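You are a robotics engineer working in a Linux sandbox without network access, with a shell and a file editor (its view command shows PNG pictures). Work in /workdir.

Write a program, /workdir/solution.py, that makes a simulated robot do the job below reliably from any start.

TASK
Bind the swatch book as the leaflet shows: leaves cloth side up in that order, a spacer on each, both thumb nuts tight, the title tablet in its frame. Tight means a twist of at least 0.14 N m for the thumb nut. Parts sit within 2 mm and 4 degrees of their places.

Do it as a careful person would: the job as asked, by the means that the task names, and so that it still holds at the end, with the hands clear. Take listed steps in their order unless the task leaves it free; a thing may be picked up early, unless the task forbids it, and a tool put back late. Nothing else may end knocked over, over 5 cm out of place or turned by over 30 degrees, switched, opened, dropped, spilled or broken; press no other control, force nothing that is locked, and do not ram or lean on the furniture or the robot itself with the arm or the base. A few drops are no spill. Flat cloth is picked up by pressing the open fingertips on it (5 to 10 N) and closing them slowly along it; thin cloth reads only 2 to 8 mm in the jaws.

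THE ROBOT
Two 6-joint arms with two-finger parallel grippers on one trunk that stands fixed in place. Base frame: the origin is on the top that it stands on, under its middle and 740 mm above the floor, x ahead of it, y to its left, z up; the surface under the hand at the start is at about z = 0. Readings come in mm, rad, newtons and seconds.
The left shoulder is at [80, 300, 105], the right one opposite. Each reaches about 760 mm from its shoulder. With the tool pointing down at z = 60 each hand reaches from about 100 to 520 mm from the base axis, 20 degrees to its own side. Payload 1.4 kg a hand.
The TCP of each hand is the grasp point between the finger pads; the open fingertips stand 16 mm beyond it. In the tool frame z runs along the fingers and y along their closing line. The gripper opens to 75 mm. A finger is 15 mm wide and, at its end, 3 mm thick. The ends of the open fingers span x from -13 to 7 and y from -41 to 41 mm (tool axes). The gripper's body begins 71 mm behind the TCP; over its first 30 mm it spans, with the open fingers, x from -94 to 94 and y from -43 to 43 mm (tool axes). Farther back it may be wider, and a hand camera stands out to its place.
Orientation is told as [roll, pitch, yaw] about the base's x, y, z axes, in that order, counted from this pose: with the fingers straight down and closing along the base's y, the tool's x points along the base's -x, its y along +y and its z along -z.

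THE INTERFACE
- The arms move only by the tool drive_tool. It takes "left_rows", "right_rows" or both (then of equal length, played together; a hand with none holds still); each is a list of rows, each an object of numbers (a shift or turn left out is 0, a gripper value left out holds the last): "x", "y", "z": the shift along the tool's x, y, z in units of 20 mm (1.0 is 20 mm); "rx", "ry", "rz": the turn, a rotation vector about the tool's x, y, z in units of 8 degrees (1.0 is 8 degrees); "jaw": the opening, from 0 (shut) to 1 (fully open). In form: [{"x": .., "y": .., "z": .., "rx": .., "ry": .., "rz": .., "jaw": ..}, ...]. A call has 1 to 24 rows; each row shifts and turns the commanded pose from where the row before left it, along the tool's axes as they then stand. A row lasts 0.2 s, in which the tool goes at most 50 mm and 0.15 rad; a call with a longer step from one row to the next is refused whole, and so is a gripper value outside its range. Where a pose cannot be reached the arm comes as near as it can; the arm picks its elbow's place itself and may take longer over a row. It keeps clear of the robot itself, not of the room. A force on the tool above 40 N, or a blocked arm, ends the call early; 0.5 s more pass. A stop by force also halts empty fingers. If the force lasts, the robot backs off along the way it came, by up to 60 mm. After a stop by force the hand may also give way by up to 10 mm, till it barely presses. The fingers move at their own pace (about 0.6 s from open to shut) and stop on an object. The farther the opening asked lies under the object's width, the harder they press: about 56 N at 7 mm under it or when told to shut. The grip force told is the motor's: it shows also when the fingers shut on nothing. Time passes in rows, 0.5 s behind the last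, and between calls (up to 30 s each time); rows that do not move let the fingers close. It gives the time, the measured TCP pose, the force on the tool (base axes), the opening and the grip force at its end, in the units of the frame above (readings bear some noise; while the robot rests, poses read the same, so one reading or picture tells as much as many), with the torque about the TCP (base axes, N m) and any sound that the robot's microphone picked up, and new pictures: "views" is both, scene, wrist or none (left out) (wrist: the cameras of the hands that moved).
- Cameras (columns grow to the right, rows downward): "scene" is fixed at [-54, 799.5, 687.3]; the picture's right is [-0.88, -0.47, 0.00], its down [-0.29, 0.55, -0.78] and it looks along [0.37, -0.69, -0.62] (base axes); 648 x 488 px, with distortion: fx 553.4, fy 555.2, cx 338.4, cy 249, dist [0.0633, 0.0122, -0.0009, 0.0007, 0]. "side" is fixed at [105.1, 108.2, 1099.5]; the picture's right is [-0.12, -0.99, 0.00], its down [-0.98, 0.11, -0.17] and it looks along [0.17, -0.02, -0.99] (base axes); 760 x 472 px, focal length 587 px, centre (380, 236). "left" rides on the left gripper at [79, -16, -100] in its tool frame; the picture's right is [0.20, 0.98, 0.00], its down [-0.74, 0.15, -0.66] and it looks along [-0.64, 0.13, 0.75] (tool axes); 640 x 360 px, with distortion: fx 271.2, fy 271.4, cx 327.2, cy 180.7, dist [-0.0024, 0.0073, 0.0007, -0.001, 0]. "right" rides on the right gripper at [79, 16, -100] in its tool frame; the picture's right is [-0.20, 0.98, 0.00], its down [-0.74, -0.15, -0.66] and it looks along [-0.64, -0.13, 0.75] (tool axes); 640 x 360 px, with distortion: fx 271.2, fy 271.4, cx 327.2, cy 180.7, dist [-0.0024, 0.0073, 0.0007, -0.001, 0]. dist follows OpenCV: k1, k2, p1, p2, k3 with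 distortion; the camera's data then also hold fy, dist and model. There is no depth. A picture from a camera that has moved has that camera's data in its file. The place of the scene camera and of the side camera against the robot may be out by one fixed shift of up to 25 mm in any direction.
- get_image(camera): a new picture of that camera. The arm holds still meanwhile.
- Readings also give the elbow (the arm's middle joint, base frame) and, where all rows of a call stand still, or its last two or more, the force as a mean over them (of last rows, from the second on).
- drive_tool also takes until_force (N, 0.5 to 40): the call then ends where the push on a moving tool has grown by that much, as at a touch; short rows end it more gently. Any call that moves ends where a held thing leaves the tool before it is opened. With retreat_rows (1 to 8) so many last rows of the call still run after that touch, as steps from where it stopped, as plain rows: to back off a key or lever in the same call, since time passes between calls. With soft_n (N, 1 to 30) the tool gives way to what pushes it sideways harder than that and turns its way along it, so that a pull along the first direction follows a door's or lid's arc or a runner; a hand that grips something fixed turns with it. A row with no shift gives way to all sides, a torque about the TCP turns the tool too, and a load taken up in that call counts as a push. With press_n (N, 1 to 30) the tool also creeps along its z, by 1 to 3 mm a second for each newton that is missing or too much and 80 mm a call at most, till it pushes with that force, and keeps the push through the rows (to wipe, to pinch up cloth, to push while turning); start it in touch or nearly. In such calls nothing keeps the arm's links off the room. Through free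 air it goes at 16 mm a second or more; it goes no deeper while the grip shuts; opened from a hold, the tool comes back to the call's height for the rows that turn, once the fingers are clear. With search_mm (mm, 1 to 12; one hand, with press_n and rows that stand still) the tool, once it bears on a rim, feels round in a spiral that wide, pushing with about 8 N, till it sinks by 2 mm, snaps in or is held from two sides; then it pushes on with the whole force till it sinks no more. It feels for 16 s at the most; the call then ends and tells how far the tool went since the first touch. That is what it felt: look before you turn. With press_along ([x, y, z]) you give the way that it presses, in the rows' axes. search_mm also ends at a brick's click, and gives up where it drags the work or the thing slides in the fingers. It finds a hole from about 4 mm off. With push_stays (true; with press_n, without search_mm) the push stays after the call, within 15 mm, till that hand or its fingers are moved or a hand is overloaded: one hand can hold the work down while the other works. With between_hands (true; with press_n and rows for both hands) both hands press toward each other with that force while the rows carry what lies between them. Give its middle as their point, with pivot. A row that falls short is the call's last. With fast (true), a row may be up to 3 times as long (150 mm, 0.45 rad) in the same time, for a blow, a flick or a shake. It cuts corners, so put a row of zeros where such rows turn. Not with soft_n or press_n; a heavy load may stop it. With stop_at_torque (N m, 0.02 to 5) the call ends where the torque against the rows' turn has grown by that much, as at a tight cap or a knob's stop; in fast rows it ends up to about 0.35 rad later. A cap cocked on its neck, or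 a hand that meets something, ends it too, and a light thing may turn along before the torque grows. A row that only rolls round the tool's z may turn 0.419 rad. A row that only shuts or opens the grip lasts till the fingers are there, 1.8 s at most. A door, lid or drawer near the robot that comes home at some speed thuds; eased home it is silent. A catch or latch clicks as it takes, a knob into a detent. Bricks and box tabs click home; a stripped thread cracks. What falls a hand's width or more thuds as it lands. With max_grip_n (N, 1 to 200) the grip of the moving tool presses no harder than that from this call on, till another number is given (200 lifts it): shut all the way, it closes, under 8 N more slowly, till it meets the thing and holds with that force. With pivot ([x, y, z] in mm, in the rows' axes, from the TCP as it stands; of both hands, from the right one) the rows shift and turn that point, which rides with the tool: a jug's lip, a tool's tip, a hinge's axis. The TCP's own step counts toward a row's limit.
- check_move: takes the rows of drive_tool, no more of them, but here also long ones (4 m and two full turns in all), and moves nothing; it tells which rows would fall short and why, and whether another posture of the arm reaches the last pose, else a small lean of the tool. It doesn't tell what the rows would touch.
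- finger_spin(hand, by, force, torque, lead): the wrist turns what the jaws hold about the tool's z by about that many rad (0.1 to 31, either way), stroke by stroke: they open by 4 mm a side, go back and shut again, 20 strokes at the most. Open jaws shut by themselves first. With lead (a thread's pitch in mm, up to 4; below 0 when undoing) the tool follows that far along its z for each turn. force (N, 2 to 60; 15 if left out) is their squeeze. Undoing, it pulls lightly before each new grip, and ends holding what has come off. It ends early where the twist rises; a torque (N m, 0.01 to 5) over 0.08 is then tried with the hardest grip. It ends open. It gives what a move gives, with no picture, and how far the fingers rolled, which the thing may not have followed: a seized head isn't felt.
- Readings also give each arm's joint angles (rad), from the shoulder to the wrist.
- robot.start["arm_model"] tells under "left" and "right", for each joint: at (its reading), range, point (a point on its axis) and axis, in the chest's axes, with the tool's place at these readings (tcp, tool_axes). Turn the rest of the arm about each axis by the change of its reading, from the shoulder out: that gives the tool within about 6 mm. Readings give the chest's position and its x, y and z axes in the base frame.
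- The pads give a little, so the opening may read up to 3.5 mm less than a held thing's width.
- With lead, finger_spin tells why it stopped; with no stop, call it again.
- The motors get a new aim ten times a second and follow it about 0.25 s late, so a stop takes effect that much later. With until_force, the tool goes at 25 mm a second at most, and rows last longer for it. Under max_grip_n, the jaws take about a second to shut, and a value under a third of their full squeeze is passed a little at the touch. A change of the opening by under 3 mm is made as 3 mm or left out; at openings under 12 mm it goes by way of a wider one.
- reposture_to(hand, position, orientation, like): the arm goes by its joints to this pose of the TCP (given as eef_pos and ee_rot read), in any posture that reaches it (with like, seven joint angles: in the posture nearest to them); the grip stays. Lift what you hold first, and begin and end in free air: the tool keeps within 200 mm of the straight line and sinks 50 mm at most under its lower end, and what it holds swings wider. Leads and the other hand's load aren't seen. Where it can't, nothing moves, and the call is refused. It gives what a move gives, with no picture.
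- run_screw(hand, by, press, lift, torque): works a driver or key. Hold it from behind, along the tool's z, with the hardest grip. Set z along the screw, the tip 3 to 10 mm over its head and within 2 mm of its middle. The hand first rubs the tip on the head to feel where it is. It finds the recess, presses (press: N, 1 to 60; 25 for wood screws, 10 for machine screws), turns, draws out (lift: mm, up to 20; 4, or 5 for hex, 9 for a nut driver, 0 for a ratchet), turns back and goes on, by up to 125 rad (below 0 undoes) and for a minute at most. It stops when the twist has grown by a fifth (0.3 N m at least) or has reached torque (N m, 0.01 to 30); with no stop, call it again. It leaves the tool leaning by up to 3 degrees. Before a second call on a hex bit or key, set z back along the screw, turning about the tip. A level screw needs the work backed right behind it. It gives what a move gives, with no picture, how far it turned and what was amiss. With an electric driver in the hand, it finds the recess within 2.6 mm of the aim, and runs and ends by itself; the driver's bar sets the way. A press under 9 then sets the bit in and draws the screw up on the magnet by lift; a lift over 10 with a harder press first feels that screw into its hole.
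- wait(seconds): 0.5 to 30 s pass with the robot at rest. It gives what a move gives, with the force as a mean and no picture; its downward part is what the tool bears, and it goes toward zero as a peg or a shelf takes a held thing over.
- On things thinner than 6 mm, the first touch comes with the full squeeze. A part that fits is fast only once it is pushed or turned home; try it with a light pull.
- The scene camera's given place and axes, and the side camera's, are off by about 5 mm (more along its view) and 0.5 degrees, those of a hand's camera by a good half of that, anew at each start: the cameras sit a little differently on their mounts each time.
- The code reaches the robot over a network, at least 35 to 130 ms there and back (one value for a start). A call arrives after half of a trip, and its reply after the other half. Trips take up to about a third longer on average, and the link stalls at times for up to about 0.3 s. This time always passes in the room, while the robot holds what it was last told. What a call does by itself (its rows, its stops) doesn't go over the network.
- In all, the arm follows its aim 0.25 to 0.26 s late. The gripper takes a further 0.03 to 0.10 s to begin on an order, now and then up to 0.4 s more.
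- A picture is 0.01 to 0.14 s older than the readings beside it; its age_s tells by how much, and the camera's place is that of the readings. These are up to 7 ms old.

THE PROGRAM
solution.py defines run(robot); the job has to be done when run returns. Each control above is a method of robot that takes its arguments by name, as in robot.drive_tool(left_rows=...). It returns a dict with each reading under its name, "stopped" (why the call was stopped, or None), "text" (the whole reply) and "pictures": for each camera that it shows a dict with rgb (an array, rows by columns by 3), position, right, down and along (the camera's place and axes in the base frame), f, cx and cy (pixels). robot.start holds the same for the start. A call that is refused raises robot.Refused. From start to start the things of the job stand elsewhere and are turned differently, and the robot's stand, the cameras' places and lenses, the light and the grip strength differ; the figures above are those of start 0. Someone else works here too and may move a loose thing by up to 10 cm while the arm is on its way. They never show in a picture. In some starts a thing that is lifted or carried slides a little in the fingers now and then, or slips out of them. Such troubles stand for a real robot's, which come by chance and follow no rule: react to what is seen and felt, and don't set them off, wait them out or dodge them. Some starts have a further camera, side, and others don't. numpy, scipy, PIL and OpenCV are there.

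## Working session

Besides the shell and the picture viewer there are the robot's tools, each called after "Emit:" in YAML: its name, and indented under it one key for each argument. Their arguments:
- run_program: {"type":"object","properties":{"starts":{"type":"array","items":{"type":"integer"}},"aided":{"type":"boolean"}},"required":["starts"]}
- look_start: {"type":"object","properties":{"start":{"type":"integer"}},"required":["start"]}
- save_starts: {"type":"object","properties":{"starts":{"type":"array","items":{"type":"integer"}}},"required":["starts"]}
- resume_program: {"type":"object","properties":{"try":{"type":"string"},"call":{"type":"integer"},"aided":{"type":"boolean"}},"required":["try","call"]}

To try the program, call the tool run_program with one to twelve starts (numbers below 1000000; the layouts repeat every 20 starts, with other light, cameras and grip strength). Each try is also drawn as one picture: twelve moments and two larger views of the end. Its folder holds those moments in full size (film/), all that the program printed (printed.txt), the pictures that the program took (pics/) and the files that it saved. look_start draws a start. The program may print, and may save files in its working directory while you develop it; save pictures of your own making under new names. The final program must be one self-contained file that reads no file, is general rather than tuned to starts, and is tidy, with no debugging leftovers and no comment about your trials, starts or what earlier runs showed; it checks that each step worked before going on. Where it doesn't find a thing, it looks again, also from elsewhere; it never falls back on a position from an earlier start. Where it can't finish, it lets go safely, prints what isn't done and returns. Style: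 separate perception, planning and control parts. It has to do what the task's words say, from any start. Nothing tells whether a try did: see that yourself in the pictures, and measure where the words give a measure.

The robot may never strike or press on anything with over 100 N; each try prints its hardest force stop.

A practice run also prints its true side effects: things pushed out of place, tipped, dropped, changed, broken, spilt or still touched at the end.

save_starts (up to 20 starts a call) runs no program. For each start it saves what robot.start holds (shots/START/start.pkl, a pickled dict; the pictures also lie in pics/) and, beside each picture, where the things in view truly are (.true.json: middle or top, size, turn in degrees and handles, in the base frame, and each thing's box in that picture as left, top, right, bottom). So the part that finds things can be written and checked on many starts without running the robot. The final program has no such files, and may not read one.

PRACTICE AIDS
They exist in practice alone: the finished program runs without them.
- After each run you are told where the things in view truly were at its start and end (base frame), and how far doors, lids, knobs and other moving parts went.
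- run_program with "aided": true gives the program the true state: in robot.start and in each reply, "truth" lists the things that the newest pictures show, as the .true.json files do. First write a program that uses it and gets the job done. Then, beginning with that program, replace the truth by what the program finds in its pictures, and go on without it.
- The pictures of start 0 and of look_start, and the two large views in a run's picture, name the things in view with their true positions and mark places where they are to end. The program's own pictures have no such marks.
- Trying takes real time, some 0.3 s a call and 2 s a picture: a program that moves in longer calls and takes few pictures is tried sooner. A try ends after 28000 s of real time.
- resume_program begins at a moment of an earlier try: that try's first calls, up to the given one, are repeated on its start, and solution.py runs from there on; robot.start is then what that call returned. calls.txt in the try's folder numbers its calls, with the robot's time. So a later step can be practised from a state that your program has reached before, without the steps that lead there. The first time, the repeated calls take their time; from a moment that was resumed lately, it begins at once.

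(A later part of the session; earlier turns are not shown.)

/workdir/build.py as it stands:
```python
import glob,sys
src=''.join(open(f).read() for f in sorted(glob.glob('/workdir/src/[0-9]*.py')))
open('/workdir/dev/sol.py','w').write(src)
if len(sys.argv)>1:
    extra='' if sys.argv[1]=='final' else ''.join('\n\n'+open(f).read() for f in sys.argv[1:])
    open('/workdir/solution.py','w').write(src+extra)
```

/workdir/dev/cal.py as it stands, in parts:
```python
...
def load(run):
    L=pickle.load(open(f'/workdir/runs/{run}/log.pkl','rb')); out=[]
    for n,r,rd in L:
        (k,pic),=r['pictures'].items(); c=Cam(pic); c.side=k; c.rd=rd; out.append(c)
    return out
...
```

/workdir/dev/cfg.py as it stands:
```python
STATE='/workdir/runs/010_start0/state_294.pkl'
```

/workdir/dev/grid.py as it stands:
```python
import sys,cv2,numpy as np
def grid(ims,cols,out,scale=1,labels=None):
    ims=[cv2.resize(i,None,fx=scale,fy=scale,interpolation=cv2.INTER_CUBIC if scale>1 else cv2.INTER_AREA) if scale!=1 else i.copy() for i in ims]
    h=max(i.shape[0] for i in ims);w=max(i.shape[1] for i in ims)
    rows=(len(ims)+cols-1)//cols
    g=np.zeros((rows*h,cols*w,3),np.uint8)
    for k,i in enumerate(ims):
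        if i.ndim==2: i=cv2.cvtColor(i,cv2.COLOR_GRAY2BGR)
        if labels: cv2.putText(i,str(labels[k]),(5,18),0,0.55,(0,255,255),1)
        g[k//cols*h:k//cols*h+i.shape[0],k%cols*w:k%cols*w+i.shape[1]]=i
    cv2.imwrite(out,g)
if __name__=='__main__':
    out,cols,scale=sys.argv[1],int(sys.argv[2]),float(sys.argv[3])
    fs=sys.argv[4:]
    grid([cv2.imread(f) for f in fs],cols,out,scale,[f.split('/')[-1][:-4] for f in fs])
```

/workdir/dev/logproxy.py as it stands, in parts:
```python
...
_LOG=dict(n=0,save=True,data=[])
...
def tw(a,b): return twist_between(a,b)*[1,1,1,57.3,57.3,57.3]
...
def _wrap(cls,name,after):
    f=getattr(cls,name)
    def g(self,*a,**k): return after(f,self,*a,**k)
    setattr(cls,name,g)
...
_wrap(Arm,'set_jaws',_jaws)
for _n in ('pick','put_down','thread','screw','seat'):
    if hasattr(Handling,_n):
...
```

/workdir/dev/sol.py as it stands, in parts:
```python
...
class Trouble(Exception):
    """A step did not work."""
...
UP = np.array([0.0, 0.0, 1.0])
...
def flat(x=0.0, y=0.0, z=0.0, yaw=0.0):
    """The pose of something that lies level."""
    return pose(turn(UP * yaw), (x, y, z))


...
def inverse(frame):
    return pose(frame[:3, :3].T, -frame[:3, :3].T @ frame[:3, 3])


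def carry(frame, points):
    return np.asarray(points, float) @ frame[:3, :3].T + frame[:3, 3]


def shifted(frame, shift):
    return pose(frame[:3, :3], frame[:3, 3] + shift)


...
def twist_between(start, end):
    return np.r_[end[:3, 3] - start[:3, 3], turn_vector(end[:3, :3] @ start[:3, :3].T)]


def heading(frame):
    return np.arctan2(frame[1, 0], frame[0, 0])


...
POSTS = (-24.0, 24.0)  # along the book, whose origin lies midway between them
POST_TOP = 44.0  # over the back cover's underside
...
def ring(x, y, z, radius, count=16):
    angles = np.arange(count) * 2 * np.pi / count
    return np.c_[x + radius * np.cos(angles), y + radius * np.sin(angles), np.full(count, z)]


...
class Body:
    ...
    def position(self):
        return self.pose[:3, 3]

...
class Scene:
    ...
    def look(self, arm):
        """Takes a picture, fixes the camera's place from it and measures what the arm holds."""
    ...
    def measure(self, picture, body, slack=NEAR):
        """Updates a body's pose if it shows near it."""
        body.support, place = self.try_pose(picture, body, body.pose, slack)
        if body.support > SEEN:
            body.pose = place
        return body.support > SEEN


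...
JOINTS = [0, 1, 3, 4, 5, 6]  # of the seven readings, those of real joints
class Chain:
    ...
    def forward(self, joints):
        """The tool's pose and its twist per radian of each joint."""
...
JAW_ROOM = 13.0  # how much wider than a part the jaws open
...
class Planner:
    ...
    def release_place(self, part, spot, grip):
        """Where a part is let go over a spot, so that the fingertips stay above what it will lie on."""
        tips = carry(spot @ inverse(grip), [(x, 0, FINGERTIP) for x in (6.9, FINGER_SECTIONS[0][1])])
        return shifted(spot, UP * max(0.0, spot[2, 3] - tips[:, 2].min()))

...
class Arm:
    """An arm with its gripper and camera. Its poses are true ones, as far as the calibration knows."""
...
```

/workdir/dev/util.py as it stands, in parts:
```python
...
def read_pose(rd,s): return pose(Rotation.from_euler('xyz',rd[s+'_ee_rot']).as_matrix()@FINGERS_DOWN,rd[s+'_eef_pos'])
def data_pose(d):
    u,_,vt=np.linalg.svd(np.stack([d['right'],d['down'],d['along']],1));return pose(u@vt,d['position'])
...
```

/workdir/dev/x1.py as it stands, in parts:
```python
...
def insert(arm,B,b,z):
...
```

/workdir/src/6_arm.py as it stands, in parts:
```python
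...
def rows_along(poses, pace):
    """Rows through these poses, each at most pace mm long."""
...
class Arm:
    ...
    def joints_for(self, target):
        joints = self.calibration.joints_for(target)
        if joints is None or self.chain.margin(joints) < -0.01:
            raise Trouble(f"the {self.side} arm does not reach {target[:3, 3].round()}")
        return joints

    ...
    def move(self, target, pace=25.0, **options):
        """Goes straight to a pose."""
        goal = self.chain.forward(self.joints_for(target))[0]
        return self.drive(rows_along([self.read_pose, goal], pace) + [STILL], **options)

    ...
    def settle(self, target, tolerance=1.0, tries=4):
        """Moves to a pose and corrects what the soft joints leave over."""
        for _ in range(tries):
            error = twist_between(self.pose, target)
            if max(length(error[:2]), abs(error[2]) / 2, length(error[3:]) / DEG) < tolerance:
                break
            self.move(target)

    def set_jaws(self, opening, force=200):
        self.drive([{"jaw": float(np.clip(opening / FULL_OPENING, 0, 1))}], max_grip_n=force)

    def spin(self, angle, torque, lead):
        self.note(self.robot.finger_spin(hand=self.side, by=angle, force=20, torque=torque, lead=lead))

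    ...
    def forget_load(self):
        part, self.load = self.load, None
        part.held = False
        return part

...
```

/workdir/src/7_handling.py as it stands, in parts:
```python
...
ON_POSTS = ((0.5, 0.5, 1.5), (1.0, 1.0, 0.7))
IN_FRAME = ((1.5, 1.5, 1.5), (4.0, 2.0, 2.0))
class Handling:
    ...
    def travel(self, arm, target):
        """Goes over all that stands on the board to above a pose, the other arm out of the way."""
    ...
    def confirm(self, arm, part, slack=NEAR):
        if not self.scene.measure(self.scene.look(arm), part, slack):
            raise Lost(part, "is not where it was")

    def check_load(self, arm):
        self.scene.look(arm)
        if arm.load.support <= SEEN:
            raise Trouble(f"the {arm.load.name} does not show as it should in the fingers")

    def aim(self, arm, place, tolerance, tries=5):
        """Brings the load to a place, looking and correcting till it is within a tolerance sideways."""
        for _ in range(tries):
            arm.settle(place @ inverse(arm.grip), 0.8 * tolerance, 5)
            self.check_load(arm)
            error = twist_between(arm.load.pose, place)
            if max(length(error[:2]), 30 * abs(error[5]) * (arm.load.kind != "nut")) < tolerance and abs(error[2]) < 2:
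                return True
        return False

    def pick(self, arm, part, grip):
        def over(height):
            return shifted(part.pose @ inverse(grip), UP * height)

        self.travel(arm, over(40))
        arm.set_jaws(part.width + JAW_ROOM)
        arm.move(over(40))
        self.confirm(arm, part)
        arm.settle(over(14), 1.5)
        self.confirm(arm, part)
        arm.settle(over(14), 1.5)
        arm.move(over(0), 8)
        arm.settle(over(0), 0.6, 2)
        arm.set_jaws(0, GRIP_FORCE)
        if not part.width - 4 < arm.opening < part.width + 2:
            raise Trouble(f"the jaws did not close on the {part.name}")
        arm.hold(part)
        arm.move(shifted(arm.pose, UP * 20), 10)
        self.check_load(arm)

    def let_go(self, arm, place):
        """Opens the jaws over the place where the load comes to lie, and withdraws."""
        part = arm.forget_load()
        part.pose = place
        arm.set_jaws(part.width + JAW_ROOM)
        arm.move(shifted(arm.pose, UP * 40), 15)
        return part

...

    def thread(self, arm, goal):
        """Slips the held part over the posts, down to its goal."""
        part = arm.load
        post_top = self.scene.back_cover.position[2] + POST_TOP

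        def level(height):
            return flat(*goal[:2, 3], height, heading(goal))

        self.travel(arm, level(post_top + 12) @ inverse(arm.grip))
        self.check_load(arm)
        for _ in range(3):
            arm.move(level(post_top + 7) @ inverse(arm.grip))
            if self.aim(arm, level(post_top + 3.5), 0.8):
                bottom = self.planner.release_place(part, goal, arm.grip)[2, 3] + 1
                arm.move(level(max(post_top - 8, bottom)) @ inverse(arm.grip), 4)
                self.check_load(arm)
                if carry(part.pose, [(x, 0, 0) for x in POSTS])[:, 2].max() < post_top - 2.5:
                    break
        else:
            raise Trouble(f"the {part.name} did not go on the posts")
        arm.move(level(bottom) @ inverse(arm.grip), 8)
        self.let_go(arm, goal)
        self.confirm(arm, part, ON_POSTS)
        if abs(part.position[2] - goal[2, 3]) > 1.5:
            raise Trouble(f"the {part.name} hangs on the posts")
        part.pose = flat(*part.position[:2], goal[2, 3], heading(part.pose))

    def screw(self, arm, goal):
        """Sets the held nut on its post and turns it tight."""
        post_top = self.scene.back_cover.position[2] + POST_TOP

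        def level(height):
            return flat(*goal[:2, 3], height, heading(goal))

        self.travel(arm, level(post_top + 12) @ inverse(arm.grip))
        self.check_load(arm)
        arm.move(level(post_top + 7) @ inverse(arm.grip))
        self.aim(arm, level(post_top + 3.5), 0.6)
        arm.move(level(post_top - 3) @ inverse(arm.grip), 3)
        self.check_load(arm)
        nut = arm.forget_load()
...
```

```bash
cd /workdir/dev && python - <<'E'
from util import *
l=pickle.load(open('/workdir/runs/004_start0/log.pkl','rb'))
class R: start=pickle.load(open(f'/workdir/shots/0/start.pkl','rb'))
arms={s:Arm(R,s) for s in ('left','right')}
for _,g,rd in l[:33]:
    s=list(g['pictures'])[0]
    if s not in arms: continue
    d=g['pictures'][s];a=arms[s]
    j=np.array(rd[s+'_joint angles'])[JOINTS]
    rp=read_pose(rd,s);fk=a.chain.forward(j)[0];cp=data_pose(d)@inverse(a.told_mount)
    print(s,rp[:3,3],'fk-read',twist_between(rp,fk)*[1,1,1,1e3,1e3,1e3],'cam-read',twist_between(rp,cp)*[1,1,1,1e3,1e3,1e3],'fk-cam',twist_between(cp,fk)[:3])
E
```

```text
left [329.8 110.7  98.8] fk-read [-0.09  0.33 -0.14  0.18  1.06  2.03] cam-read [ 0.26  0.28 -0.16  1.45  1.31 -0.07] fk-cam [-0.36  0.05  0.02]
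left [330.1 109.9  76.2] fk-read [ 0.47  0.03 -0.17 -0.34  0.01  1.04] cam-read [ 0.51 -0.42 -0.2   1.36  1.15 -1.74] fk-cam [-0.04  0.45  0.03]
left [330.9 109.6  74.9] fk-read [-0.29 -0.46 -0.28 -1.73  0.04 -0.95] cam-read [ 0.05  0.07 -0.5   0.45  1.73  0.01] fk-cam [-0.35 -0.53  0.22]
left [333.8 109.5  74.9] fk-read [-0.21  0.43 -0.18  2.58  1.47  0.05] cam-read [ 0.1  -0.    0.11  1.74  2.28 -0.94] fk-cam [-0.31  0.43 -0.29]
left [333.1 109.6  73.9] fk-read [-0.39 -0.23  0.16  0.41  0.02 -1.95] cam-read [ 0.25  0.16 -0.07  2.48  1.37 -1.54] fk-cam [-0.63 -0.39  0.23]
left [330.4 111.   75. ] fk-read [-0.19 -0.04 -0.22  1.35 -0.76 -0.94] cam-read [ 0.3  -0.34 -0.23  1.45  0.73 -0.42] fk-cam [-0.48  0.3   0.  ]
left [327.8 127.8  75.5] fk-read [-0.25  0.1  -0.04 -0.9  -0.    0.05] cam-read [ 0.17  0.16 -0.45  1.46  1.92 -0.47] fk-cam [-0.42 -0.06  0.42]
left [330.4 150.3  74.4] fk-read [-0.25 -0.14  0.15  0.08 -0.92  0.04] cam-read [ 0.01 -0.04 -0.24  1.41  2.3  -0.71] fk-cam [-0.27 -0.1   0.39]
left [330.8 150.1  46.8] fk-read [-0.65  0.35 -0.36  1.21  1.88  0.01] cam-read [ 0.35  0.22  0.11  1.51  0.91 -0.54] fk-cam [-1.    0.13 -0.47]
left [331.2 192.   38.9] fk-read [-0.11  0.36 -0.01  0.78 -0.95  0.1 ] cam-read [ 0.04 -0.54 -0.47 -1.08  0.78 -1.4 ] fk-cam [-0.15  0.9   0.46]
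left [329.3 161.6  78.6] fk-read [ 0.2  -0.2  -0.1  -1.65  0.96  0.31] cam-read [ 0.58  0.1  -0.14  0.68  1.97 -0.31] fk-cam [-0.38 -0.3   0.04]
left [330.  129.5  81.1] fk-read [-0.42  0.03 -0.45 -0.36  1.91  0.1 ] cam-read [-0.51 -0.95 -0.08  1.21  1.33 -4.17] fk-cam [ 0.08  0.97 -0.37]
left [329.1 130.2  81.4] fk-read [ 0.08 -0.23 -0.01 -0.75 -0.86  0.04] cam-read [ 0.54  0.1   0.08 -0.51  0.26  0.13] fk-cam [-0.46 -0.33 -0.09]
left [331.4 139.   79.1] fk-read [-0.27  0.07 -0.26  1.37  0.64  0.05] cam-read [-0.1   0.36 -0.13 -1.12  0.64  0.41] fk-cam [-0.18 -0.29 -0.14]
left [330.3 140.6  80.7] fk-read [-0.31 -0.15  0.03 -0.19 -0.51 -0.26] cam-read [-0.11 -0.11 -0.16  0.13 -0.46 -2.52] fk-cam [-0.2  -0.04  0.19]
left [377.9 138.1  72.6] fk-read [ 0.06 -0.35  0.5  -1.1  -2.04 -1.25] cam-read [ 0.28  0.44  0.05  0.03 -0.22 -2.38] fk-cam [-0.21 -0.79  0.45]
left [437.4 142.   46.9] fk-read [-0.16 -0.12 -0.77 -0.22  1.96 -2.41] cam-read [ 0.13 -0.08 -0.82 -0.57  0.6  -3.94] fk-cam [-0.29 -0.04  0.05]
left [481.5 168.9  46.6] fk-read [-0.24  0.07  0.03  0.69 -0.57  1.94] cam-read [ 0.08  0.21  0.2   0.84 -1.2   0.44] fk-cam [-0.32 -0.14 -0.17]
left [481.1 170.5  45.6] fk-read [-0.17 -0.33 -0.02 -0.48  0.6  -1.26] cam-read [ 0.09 -0.08  0.24 -1.66 -0.65 -1.6 ] fk-cam [-0.26 -0.25 -0.26]
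left [383.6 305.4  58.5] fk-read [-0.64 -0.24 -0.53 -0.9   2.45 -0.95] cam-read [-0.11  0.64 -0.   -0.19  0.59 -0.45] fk-cam [-0.54 -0.88 -0.53]
left [378.7 303.8  46.1] fk-read [-0.06 -0.24 -0.08 -0.15  0.28 -0.2 ] cam-read [-0.23  0.46 -0.24  0.5   1.21 -1.02] fk-cam [ 0.17 -0.7   0.16]
left [368.6 305.5  44.4] fk-read [-0.06  0.34  0.28  0.23 -0.5   0.05] cam-read [ 0.73  0.41  0.22  0.07 -0.16 -0.7 ] fk-cam [-0.79 -0.07  0.06]
left [401.4 290.3  46.9] fk-read [-0.16 -0.07 -0.24  0.96 -1.04  2.16] cam-read [-0.13  0.04 -0.02  0.51 -1.3  -0.42] fk-cam [-0.02 -0.11 -0.22]
left [270.9 248.7  44. ] fk-read [-0.24 -0.11 -0.3   0.94  1.74 -0.12] cam-read [-0.21 -0.39 -0.02 -0.09  0.37 -2.54] fk-cam [-0.03  0.28 -0.28]
left [266.7 250.5  44. ] fk-read [-0.13 -0.27 -0.27 -0.06  0.87  0.05] cam-read [ 0.4   0.2  -0.04 -1.05 -0.    0.29] fk-cam [-0.54 -0.47 -0.23]
right [ 370.4 -125.    61.8] fk-read [ 0.41  0.07 -0.11  0.68 -0.93 -1.14] cam-read [ 0.12  0.46 -0.07  1.05 -0.08  1.34] fk-cam [ 0.29 -0.4  -0.04]
right [ 418.8 -123.2   48.2] fk-read [ 0.24 -0.31 -0.   -0.28 -0.82 -1.14] cam-read [ 0.5   0.51  0.29  1.06 -2.14  1.37] fk-cam [-0.26 -0.82 -0.29]
right [ 480.2 -126.2   47.4] fk-read [-0.11 -0.09  0.47  0.52 -0.38  0.22] cam-read [ 0.31  0.54  0.57  1.5  -2.17  2.18] fk-cam [-0.42 -0.63 -0.09]
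right [ 381.2 -127.1   47.2] fk-read [-0.28 -0.38 -0.5  -0.23  1.3   0.98] cam-read [-0.27 -0.17 -0.25  0.43 -0.57  0.92] fk-cam [-0.01 -0.21 -0.24]
right [420.4 -99.8  50.7] fk-read [ 0.23 -0.12  0.53 -0.1  -1.88 -0.13] cam-read [-0.33  0.39  0.47  1.37 -1.17  3.34] fk-cam [ 0.55 -0.51  0.07]
right [ 418.5 -109.2   42.3] fk-read [ 0.22 -0.47  0.67  0.07 -1.22 -1.13] cam-read [-0.14 -0.35  0.51  0.72 -1.96 -0.33] fk-cam [ 0.36 -0.11  0.16]
right [328.4  19.9  83.6] fk-read [-0.24 -0.01  0.3   1.83 -1.3  -1.12] cam-read [ 0.09  0.08  0.36  2.18 -2.39  0.36] fk-cam [-0.34 -0.09 -0.06]
right [331.5  81.   76.8] fk-read [-0.27 -0.15 -0.48 -0.35  0.56  0.36] cam-read [ 0.56 -0.66 -0.04  0.78 -2.   -1.55] fk-cam [-0.83  0.51 -0.44]
```

```bash
cd /workdir && python - <<'E'
p='src/6_arm.py';s=open(p).read()
s=s.replace('''    def set_jaws(self''','''    def ease_down(self, place, steps=14):
        """Lowers the load to a place with a light push, steering it sideways and circling where it catches."""
        lead = 0.0  # how far the command has got ahead of the arm, which makes the push
        for _ in range(steps):
            height = self.load.position[2]
            if height < place[2, 3] + 0.5:
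                return True
            drop = np.clip(7.0 - lead, 0.0, 2.5)
            goal = shifted(place, UP * (height - drop - place[2, 3])) @ inverse(self.grip)
            goal = self.chain.forward(self.joints_for(goal))[0]
            circle = [shifted(goal, point) for point in ring(0, 0, 0, 1.6, 8)] if lead > 4.5 else []
            self.drive(rows_along([self.read_pose, goal, *circle, goal], 2.5))
            lead += drop - (height - self.load.position[2])
        return False

    def set_jaws(self''')
open(p,'w').write(s)
p='src/7_handling.py';s=open(p).read()
a=s.index('    def aim(');b=s.index('    def pick(')
s=s[:a]+'''    def aim(self, arm, place):
        """Brings the load down to just over a place, and sees exactly where it is."""
        self.travel(arm, place @ inverse(arm.grip))
        self.check_load(arm)
        arm.move(shifted(place, UP * 8) @ inverse(arm.grip))
        arm.settle(shifted(place, UP * 4.5) @ inverse(arm.grip), 0.8, 3)
        self.check_load(arm)
        arm.settle(shifted(place, UP * 4) @ inverse(arm.grip), 0.8, 3)

'''+s[b:]
a=s.index('    def thread(')
s=s[:a]+'''    def thread(self, arm, goal):
        """Slips the held part over the posts, down to its goal."""
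        part = arm.load
        tips = shifted(goal, UP * (self.scene.back_cover.position[2] + POST_TOP - goal[2, 3]))
        for _ in range(3):
            self.aim(arm, tips)
            arm.ease_down(shifted(tips, UP * -4.5))
            self.check_load(arm)
            if carry(part.pose, [(x, 0, 0) for x in POSTS])[:, 2].max() < tips[2, 3] - 3:
                break
        else:
            raise Trouble(f"the {part.name} did not go on the posts")
        bottom = self.planner.release_place(part, goal, arm.grip)
        arm.move(shifted(bottom, UP * 0.5) @ inverse(arm.grip), 8)
        self.let_go(arm, goal)
        self.confirm(arm, part, ON_POSTS)
        if abs(part.position[2] - goal[2, 3]) > 1.5:
            raise Trouble(f"the {part.name} hangs on the posts")
        part.pose = flat(*part.position[:2], goal[2, 3], heading(part.pose))

    def screw(self, arm, goal):
        """Sets the held nut on its post and turns it tight."""
        tips = shifted(goal, UP * (self.scene.back_cover.position[2] + POST_TOP - goal[2, 3]))
        self.aim(arm, tips)
        arm.ease_down(shifted(tips, UP * -3), 7)
        self.check_load(arm)
        nut = arm.forget_load()
        for _ in range(3):
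            arm.spin(20, 0.2, 1.25)
            self.scene.measure(self.scene.look(arm), nut, ((0.5, 0.5, 3), (1, 1, 0.01)))
        arm.set_jaws(nut.width + JAW_ROOM)
        arm.move(shifted(arm.pose, UP * 30), 15)
        self.scene.measure(self.scene.look(arm), nut, ((0.5, 0.5, 3), (1, 1, 0.01)))

    def seat(self, arm, goal):
        """Sets the held tablet into its frame."""
        self.aim(arm, shifted(goal, UP * 3))
        arm.ease_down(shifted(goal, UP * 0.5), 9)
        self.check_load(arm)
        self.confirm(arm, self.let_go(arm, goal), IN_FRAME)
'''
open(p,'w').write(s)
p='dev/logproxy.py';s=open(p).read()
s=s.replace("for _n in ('pick'","""def _ease(f,self,place,*a,**k):
    d=self.drive
    def drive(rows,**o):
        r=d(rows,**o);print('        ease',_LOG['n'],len(rows),tw(place,self.load.pose),self.reply[self.side+'_contact_force']);return r
    self.drive=drive;print('        ease start',tw(place,self.load.pose))
    try: return f(self,place,*a,**k)
    finally: del self.drive
_wrap(Arm,'ease_down',_ease)
for _n in ('pick'""")
open(p,'w').write(s)
E
python build.py dev/logproxy.py dev/x4.py dev/cfg.py && python -c "import solution"
```

```text
(no output)
```

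Emit:
resume_program:
  try: "010_start0"
  call: 294
  aided: true

```text
start 0: the program ran to its end; ended at 595 s after 183 calls; force stops 0; side effects: sw nut1 is still touched; picture: runs/013_start0/film.png
truly, at the start (base frame, mm): red swatch leaf middle [410.0, -215.0, 17.0], turned 0.0 degrees; card spacer middle [255.0, 470.0, 16.0], turned -90.0 degrees; yellow swatch leaf middle [410.0, 305.0, 17.0], turned 0.0 degrees; card spacer middle [255.0, 360.0, 16.0], turned -90.0 degrees; green swatch leaf middle [410.0, -305.0, 17.0], turned 0.0 degrees; card spacer middle [255.0, 250.0, 16.0], turned -90.0 degrees; blue swatch leaf middle [410.0, 485.0, 17.0], turned 0.0 degrees; card spacer middle [255.0, -180.0, 16.0], turned -90.0 degrees; purple swatch leaf middle [410.0, 395.0, 17.0], turned 0.0 degrees; card spacer middle [255.0, -290.0, 16.0], turned -90.0 degrees; front cover middle [412.0, -125.0, 18.0], turned 0.0 degrees; title tablet middle [455.0, 170.0, 17.0], turned -90.0 degrees; thumb nut middle [472.0, 90.0, 13.0], turned 7.0 degrees; thumb nut middle [391.0, 118.0, 13.0], turned 172.0 degrees; binding board middle [370.0, 90.0, 7.0], turned -90.0 degrees; back cover middle [330.0, 88.0, 28.0], turned -90.0 degrees
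truly, at the end (base frame, mm): red swatch leaf middle [329.0, 90.0, 13.0], turned -90.0 degrees; card spacer middle [329.0, 148.0, 14.0], turned 90.0 degrees; yellow swatch leaf middle [329.0, 90.0, 18.0], turned -90.0 degrees; card spacer middle [330.0, 147.0, 19.0], turned -90.0 degrees; green swatch leaf middle [329.0, 90.0, 23.0], turned -90.0 degrees; card spacer middle [329.0, 147.0, 25.0], turned -90.0 degrees; blue swatch leaf middle [329.0, 91.0, 29.0], turned -90.0 degrees; card spacer middle [330.0, 147.0, 30.0], turned -91.0 degrees; purple swatch leaf middle [330.0, 90.0, 34.0], turned -90.0 degrees; card spacer middle [330.0, 147.0, 36.0], turned -90.0 degrees; front cover middle [329.0, 89.0, 41.0], turned -90.0 degrees; title tablet middle [455.0, 170.0, 17.0], turned -90.0 degrees; thumb nut middle [472.0, 90.0, 13.0], turned 7.0 degrees; thumb nut middle [390.0, 119.0, 28.0], turned 172.0 degrees; binding board middle [370.0, 90.0, 7.0], turned -90.0 degrees; back cover middle [330.0, 88.0, 28.0], turned -90.0 degrees
]
        ease 461 3 [ 0.7  -0.25  2.53 -0.14 -0.17  0.05] [0.7, -0.5, 1.3]
        ease 462 10 [-0.34 -0.6  -3.45  0.08  0.13  0.19] [1.3, 0.7, -0.4]
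  look 463 left tool [330.  142.5  59.4] innov [ 0.05  0.11 -0.18  0.03  0.14 -0.02] n 473 sup 0.85 t0.8 F [1.3, 0.7, -0.4]
      load front cover sup 0.82 [329.7 146.4  41.9  -0.2   0.2 -89.8] dgrip [-0.13 -0.03 -0.04 -0.07  0.12 -0.03] mid [329.9  87.3  45.3] TRUE [330.0, 88.0, 45.0] yaw -90.0 tilt 1
  look 467 left tool [329.9 143.6  94.4] innov [ 0.13 -0.25 -0.06  0.07  0.12 -0.05] n 782 sup 0.90 t0.7 F [-0.1, 0.3, -0.9]
      measure front cover sup 0.82 [329.4 147.3  38.    0.4   0.3 -90.2] d [-0.59  0.3   0.01  0.34 -0.37 -0.22] mid [329.2  88.3  41.3] TRUE [329.0, 89.0, 41.0] yaw -90.0 tilt 0
467 == pick left nut t 580.1
  look 471 left tool [389.9 118.9  68.1] innov [-0.79  0.43  0.07 -0.1  -0.21 -0.18] n 459 sup 0.83 t0.6 F [4.1, -3.1, 0.9]
      measure nut sup 0.77 [390.8 117.9   6.   -0.    0.    0. ] d [-0.15 -0.06 -0.   -0.    0.    0.  ] mid [390.8 117.9  13. ] TRUE [391.0, 118.0, 13.0] yaw 172.0 tilt 0
  look 473 left tool [391.8 117.4  41. ] innov [ 0.26  0.4   0.14 -0.12  0.01  0.07] n 528 sup 0.85 t0.7 F [0.3, 1.3, 0.3]
      measure nut sup 0.72 [390.5 117.4   6.   -0.    0.   -0. ] d [-0.31 -0.55 -0.   -0.    0.   -0.  ] mid [390.5 117.4  13. ] TRUE [391.0, 118.0, 13.0] yaw 172.0 tilt 0
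      jaws 475 20.7 32.2
  look 477 left tool [390.1 118.7  40. ] innov [ 0.41  0.49 -0.22  0.05 -0.01  0.05] n 510 sup 0.87 t0.7 F [1.9, -0.2, -0.8]
      load nut sup 0.36 [389.9 118.   21.2   0.2   0.5  -0.1] dgrip [ 0. -0.  0.  0. -0. -0.] mid [390.  118.   28.2] TRUE [390.0, 119.0, 28.0] yaw 172.0 tilt 1
Traceback (most recent call last):
  File "solution.py", line 1258, in run
    H.pick(arm,part,grip)
    ~~~~~~^^^^^^^^^^^^^^^
  File "solution.py", line 1192, in g
    def g(self,*a,**k): return after(f,self,*a,**k)
                               ~~~~~^^^^^^^^^^^^^^^
  File "solution.py", line 1223, in _step
    print(_LOG['n'],'==',_n,arm.side,(arm.load or a[0]).name,'t',arm.reply['t']);return f(self,arm,*a,**k)
                                                                                        ~^^^^^^^^^^^^^^^^^
  File "solution.py", line 1091, in pick
    self.check_load(arm)
    ~~~~~~~~~~~~~~~^^^^^
  File "solution.py", line 1062, in check_load
    raise Trouble(f"the {arm.load.name} does not show as it should in the fingers")
sol.Trouble: the nut does not show as it should in the fingers
```

```bash
cd /workdir; grep -E "==|ease" runs/013_start0/printed.txt | cut -c1-130; ls runs/013_start0/*.pkl; python - <<'E'
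import cv2,sys
sys.path.insert(0,'dev')
from grid import grid
import glob
fs=sorted(glob.glob('runs/013_start0/o*.jpg'))[-3:]
ims=[cv2.imread(f)[130:430,520:820] for f in fs]
grid(ims,3,'v/a.png',1.8,[f[-8:-4] for f in fs])
E
```

```text
294 == pick left spacer t 349.0
309 == thread left spacer t 365.6
        ease start [-0.24 -0.29  8.17 -0.11 -0.03 -0.21]
        ease 320 3 [ 0.69 -0.18  8.   -0.23 -0.09 -0.08] [0.9, 0.2, 0.8]
        ease 321 3 [-1.2  -0.09  4.59  0.16  0.2  -0.05] [0.6, 0.2, 0.9]
        ease 322 3 [ 0.47  0.14  3.62  0.1  -0.02  0.09] [-0.9, 0.0, 1.3]
        ease 323 3 [0.26 0.44 2.71 0.1  0.09 0.16] [0.0, 0.0, 2.4]
        ease 324 11 [-1.31  0.47 -0.75 -0.01 -0.18 -0.03] [-0.4, 1.0, 1.3]
329 == pick left purple leaf t 391.1
342 == thread left purple leaf t 407.9
        ease start [ 0.61 -0.23  8.36  0.   -0.13 -0.06]
        ease 349 2 [-0.03 -0.33  5.68 -0.13 -0.26 -0.08] [1.2, -0.5, 0.9]
        ease 350 2 [-0.67 -0.04  3.55 -0.18  0.07 -0.13] [-0.4, -0.2, 0.3]
        ease 351 3 [-1.28  0.04 -0.74  0.32  0.38 -0.1 ] [-0.2, 0.0, -0.1]
356 == pick right spacer t 248.8
370 == put_down right spacer t 445.7
381 == pick left spacer t 431.6
396 == thread left spacer t 486.5
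        ease start [ 0.07  0.24  7.87 -0.34  0.1   0.12]
        ease 405 2 [-1.05  0.31  6.12 -0.   -0.07 -0.16] [0.1, 1.0, 0.1]
        ease 406 3 [ 0.08 -0.34  5.51  0.11 -0.18 -0.05] [-0.8, 0.0, -0.4]
        ease 407 3 [ 1.07 -0.78  3.76 -0.07 -0.41 -0.12] [0.7, -0.1, 0.4]
        ease 408 3 [0.11 0.28 0.97 0.11 0.1  0.02] [-0.4, 0.9, 0.8]
        ease 409 3 [-0.41  0.08 -2.35  0.17  0.11 -0.03] [-0.1, 0.1, 0.3]
414 == pick left front cover t 508.1
427 == put_down left front cover t 527.8
436 == pick left front cover t 542.1
449 == thread left front cover t 557.6
        ease start [-0.48 -0.17  7.32 -0.14  0.11 -0.05]
        ease 458 3 [-0.48  0.24  5.61 -0.14  0.1  -0.05] [0.9, -0.9, -0.2]
        ease 459 3 [-0.67  0.49  3.89  0.08 -0.06  0.07] [1.0, -0.5, 0.0]
        ease 460 3 [ 0.68 -0.22  2.81 -0.03 -0.17  0.06] [0.1, 0.7, 0.3]
        ease 461 3 [ 0.7  -0.25  2.53 -0.14 -0.17  0.05] [0.7, -0.5, 1.3]
        ease 462 10 [-0.34 -0.6  -3.45  0.08  0.13  0.19] [1.3, 0.7, -0.4]
467 == pick left nut t 580.1
    print(_LOG['n'],'==',_n,arm.side,(arm.load or a[0]).name,'t',arm.reply['t']);return f(self,arm,*a,**k)
runs/013_start0/data.pkl
runs/013_start0/state_294.pkl
runs/013_start0/state_329.pkl
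runs/013_start0/state_356.pkl
runs/013_start0/state_381.pkl
runs/013_start0/state_414.pkl
runs/013_start0/state_436.pkl
runs/013_start0/state_467.pkl
runs/013_start0/state_477.pkl
```

View /workdir/v/a.png

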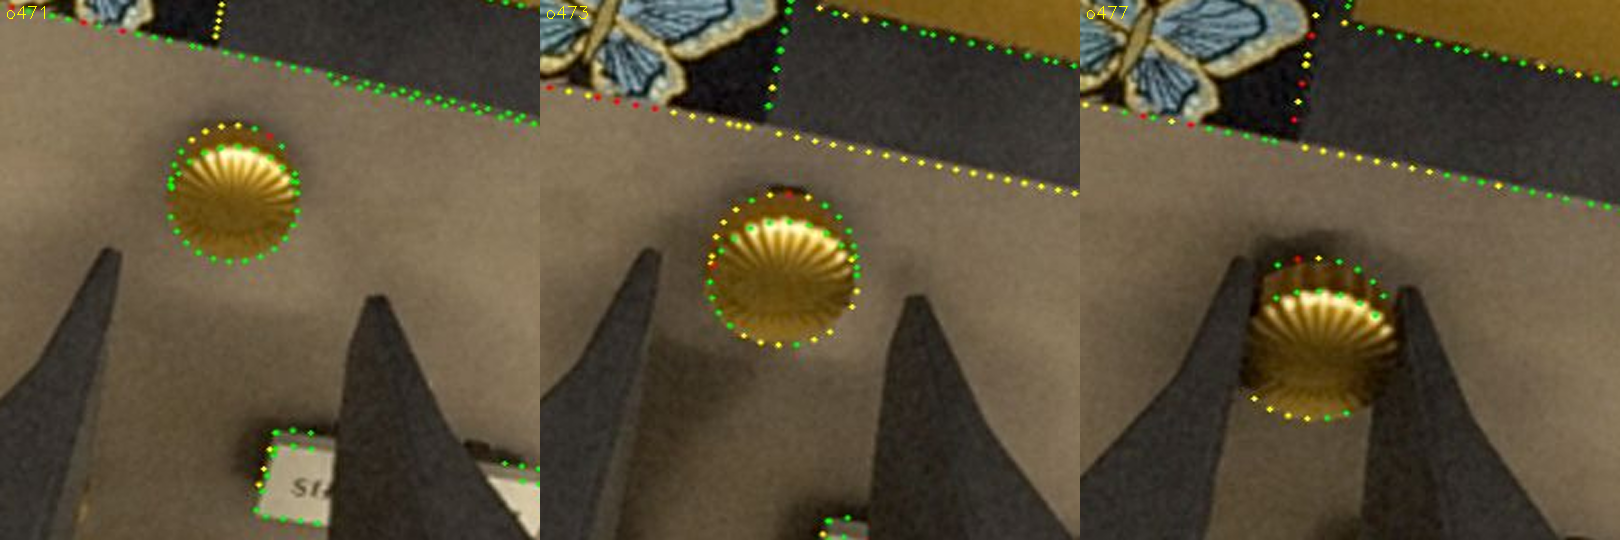

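```bash
cd /workdir && for r in 010 013; do python - <<E
import glob,os,re
c={int(l.split()[0]):float(l.split()[1]) for l in open('runs/${r}_start0/calls.txt') if l[0].isdigit()}
fs=sorted(glob.glob('runs/${r}_start0/o*.jpg'));t0=os.path.getmtime(fs[0])
import time;print(time.ctime(t0))
print([(int(f[-7:-4]),c.get(int(f[-7:-4])),round(os.path.getmtime(f)-t0)) for f in fs[::5]])
E
done; nproc; free -g; ps aux --sort=-%cpu | head -5
```

```text
Sat Jan  2 16:54:51 2027
[(7, 6.5, 0), (22, 26.8, 18), (41, 52.6, 47), (63, 82.2, 86), (75, 94.3, 105), (91, 114.0, 126), (105, 130.2, 152), (120, 146.7, 174), (134, 161.9, 195), (151, 179.9, 219), (164, 193.1, 244), (180, 216.3, 279), (200, 240.3, 319), (221, 270.4, 362), (232, 280.1, 379), (251, 300.2, 407), (264, 313.5, 432), (282, 333.8, 463), (299, 356.8, 500), (314, 373.8, 526)]
Sat Jan  2 17:21:58 2027
[(299, 355.9, 0), (325, 386.8, 61), (345, 413.0, 106), (365, 440.4, 147), (390, 480.4, 222), (414, 508.2, 311), (436, 542.2, 363), (456, 566.1, 440), (477, 595.0, 535)]
2
               total        used        free      shared  buff/cache   available
Mem:               3           0           3           0           0           3
Swap:              0           0           0
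USER       PID %CPU %MEM    VSZ   RSS TTY      STAT START   TIME COMMAND
root      2797  0.2  0.0      0     0 ?        I    17:17   0:02 [kdamond.0]
root         1  0.1  0.3  64952 13148 ?        S<Ll 11:00   0:45 /process_api --firecracker-init --addr 0.0.0.0:2024 --max-ws-buffer-size 32768 --block-local-connections --log-vsock-port 5002 --control-vsock-port 5001 --listen-vsock-port 2024 --tcp-readiness-only --auth-required
root      2981  0.0  0.0      0     0 ?        I    17:30   0:00 [kworker/0:0-virtio_vsock]
```

```bash
cd /workdir && ls runs/006_start12/pics runs/006_start3/pics runs/006_start10/pics | grep png | tr '\n' ' '; python dev/grid.py v/a.png 4 0.62 $(ls runs/006_start12/pics/*_left.png | tail -n +2)  $(ls runs/006_start3/pics/*_right.png | tail -n +2) $(ls runs/006_start10/pics/*_right.png | tail -n +2)
```

```text
000_left.png 000_right.png 000_scene.png 000_side.png 003_right.png 006_right.png 008_right.png 000_left.png 000_right.png 000_scene.png 000_side.png 003_left.png 006_left.png 008_left.png 012_left.png 014_left.png 016_left.png 018_left.png 021_left.png 023_left.png 028_right.png 031_right.png 000_left.png 000_right.png 000_scene.png 000_side.png 002_right.png 004_right.png 008_right.png 010_right.png 012_right.png 014_right.png 017_right.png 019_right.png 
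```

View /workdir/v/a.png

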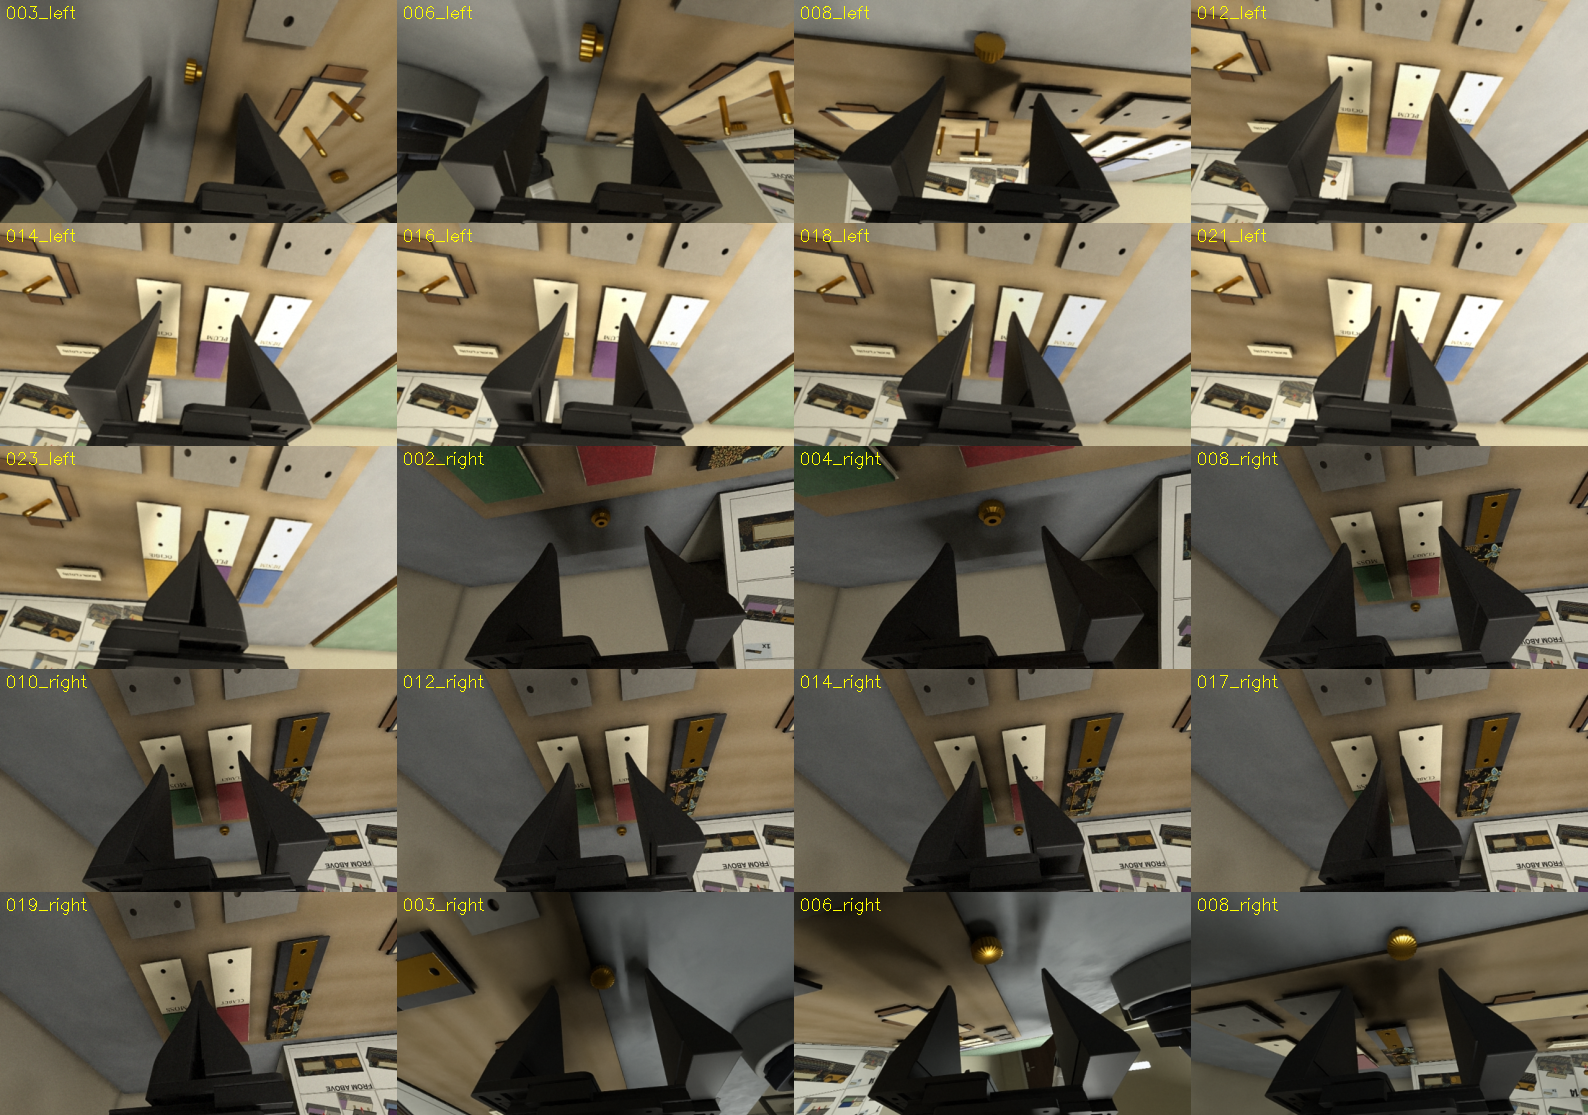

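```bash
cd /workdir && python - <<'E'
import cv2,sys,json,numpy as np
sys.path.insert(0,'dev')
from grid import grid
L=[('006_start12/pics/006_left',(315,68)),('006_start12/pics/003_left',(310,113)),('006_start12/pics/008_left',(315,76)),('006_start3/pics/004_right',(320,110)),('006_start10/pics/006_right',(312,92)),('006_start10/pics/008_right',(341,83)),('006_start10/pics/003_right',(332,137)),('006_start3/pics/002_right',(329,118))]
ims=[]
for f,(x,y) in L:
    i=cv2.imread('runs/'+f+'.png')[y-40:y+40,x-40:x+40];ims.append(((i/255)**.7*255).astype('uint8'))
grid(ims,4,'v/a.png',5)
E
python - <<'E'
import json,glob
for s in (10,12):
  for f in glob.glob(f'/workdir/shots/{s}/pics/*.true.json'):
    for t in json.load(open(f))['things']:
        if t['name']=='thumb nut': print(s,t)
E
```

```text
10 {'name': 'thumb nut', 'centre': [197.0, -131.0, 8.0], 'size': [22.0, 22.0, 14.0], 'yaw': 89.0, 'tilt': 4, 'foot_top_z': [0.0, 15.0], 'box': [459, 248, 471, 260]}
10 {'name': 'thumb nut', 'centre': [360.0, 198.0, 13.0], 'size': [22.0, 22.0, 14.0], 'yaw': -102.0, 'tilt': 0, 'foot_top_z': [6.0, 20.0], 'box': [271, 219, 283, 231]}
10 {'name': 'thumb nut', 'centre': [197.0, -131.0, 8.0], 'size': [22.0, 22.0, 14.0], 'yaw': 89.0, 'tilt': 4, 'foot_top_z': [0.0, 15.0], 'box': [429, 254, 441, 265]}
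10 {'name': 'thumb nut', 'centre': [360.0, 198.0, 13.0], 'size': [22.0, 22.0, 14.0], 'yaw': -102.0, 'tilt': 0, 'foot_top_z': [6.0, 20.0], 'box': [255, 303, 269, 315]}
10 {'name': 'thumb nut', 'centre': [197.0, -131.0, 8.0], 'size': [22.0, 22.0, 14.0], 'yaw': 89.0, 'tilt': 4, 'foot_top_z': [0.0, 15.0]}
10 {'name': 'thumb nut', 'centre': [360.0, 198.0, 13.0], 'size': [22.0, 22.0, 14.0], 'yaw': -102.0, 'tilt': 0, 'foot_top_z': [6.0, 20.0]}
10 {'name': 'thumb nut', 'centre': [197.0, -131.0, 8.0], 'size': [22.0, 22.0, 14.0], 'yaw': 89.0, 'tilt': 4, 'foot_top_z': [0.0, 15.0]}
10 {'name': 'thumb nut', 'centre': [360.0, 198.0, 13.0], 'size': [22.0, 22.0, 14.0], 'yaw': -102.0, 'tilt': 0, 'foot_top_z': [6.0, 20.0], 'box': [161, -1, 203, 27]}
12 {'name': 'thumb nut', 'centre': [193.0, 126.0, 11.0], 'size': [22.0, 22.0, 14.0], 'yaw': -93.0, 'tilt': 90, 'foot_top_z': [-3.0, 24.0], 'box': [420, 240, 428, 248]}
12 {'name': 'thumb nut', 'centre': [435.0, -17.0, 13.0], 'size': [22.0, 22.0, 14.0], 'yaw': -152.0, 'tilt': 0, 'foot_top_z': [6.0, 20.0], 'box': [318, 284, 327, 293]}
12 {'name': 'thumb nut', 'centre': [193.0, 126.0, 11.0], 'size': [22.0, 22.0, 14.0], 'yaw': -93.0, 'tilt': 90, 'foot_top_z': [-3.0, 24.0], 'box': [279, 289, 289, 297]}
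12 {'name': 'thumb nut', 'centre': [435.0, -17.0, 13.0], 'size': [22.0, 22.0, 14.0], 'yaw': -152.0, 'tilt': 0, 'foot_top_z': [6.0, 20.0], 'box': [335, 215, 341, 222]}
12 {'name': 'thumb nut', 'centre': [193.0, 126.0, 11.0], 'size': [22.0, 22.0, 14.0], 'yaw': -93.0, 'tilt': 90, 'foot_top_z': [-3.0, 24.0]}
12 {'name': 'thumb nut', 'centre': [435.0, -17.0, 13.0], 'size': [22.0, 22.0, 14.0], 'yaw': -152.0, 'tilt': 0, 'foot_top_z': [6.0, 20.0]}
12 {'name': 'thumb nut', 'centre': [193.0, 126.0, 11.0], 'size': [22.0, 22.0, 14.0], 'yaw': -93.0, 'tilt': 90, 'foot_top_z': [-3.0, 24.0]}
12 {'name': 'thumb nut', 'centre': [435.0, -17.0, 13.0], 'size': [22.0, 22.0, 14.0], 'yaw': -152.0, 'tilt': 0, 'foot_top_z': [6.0, 20.0]}
```

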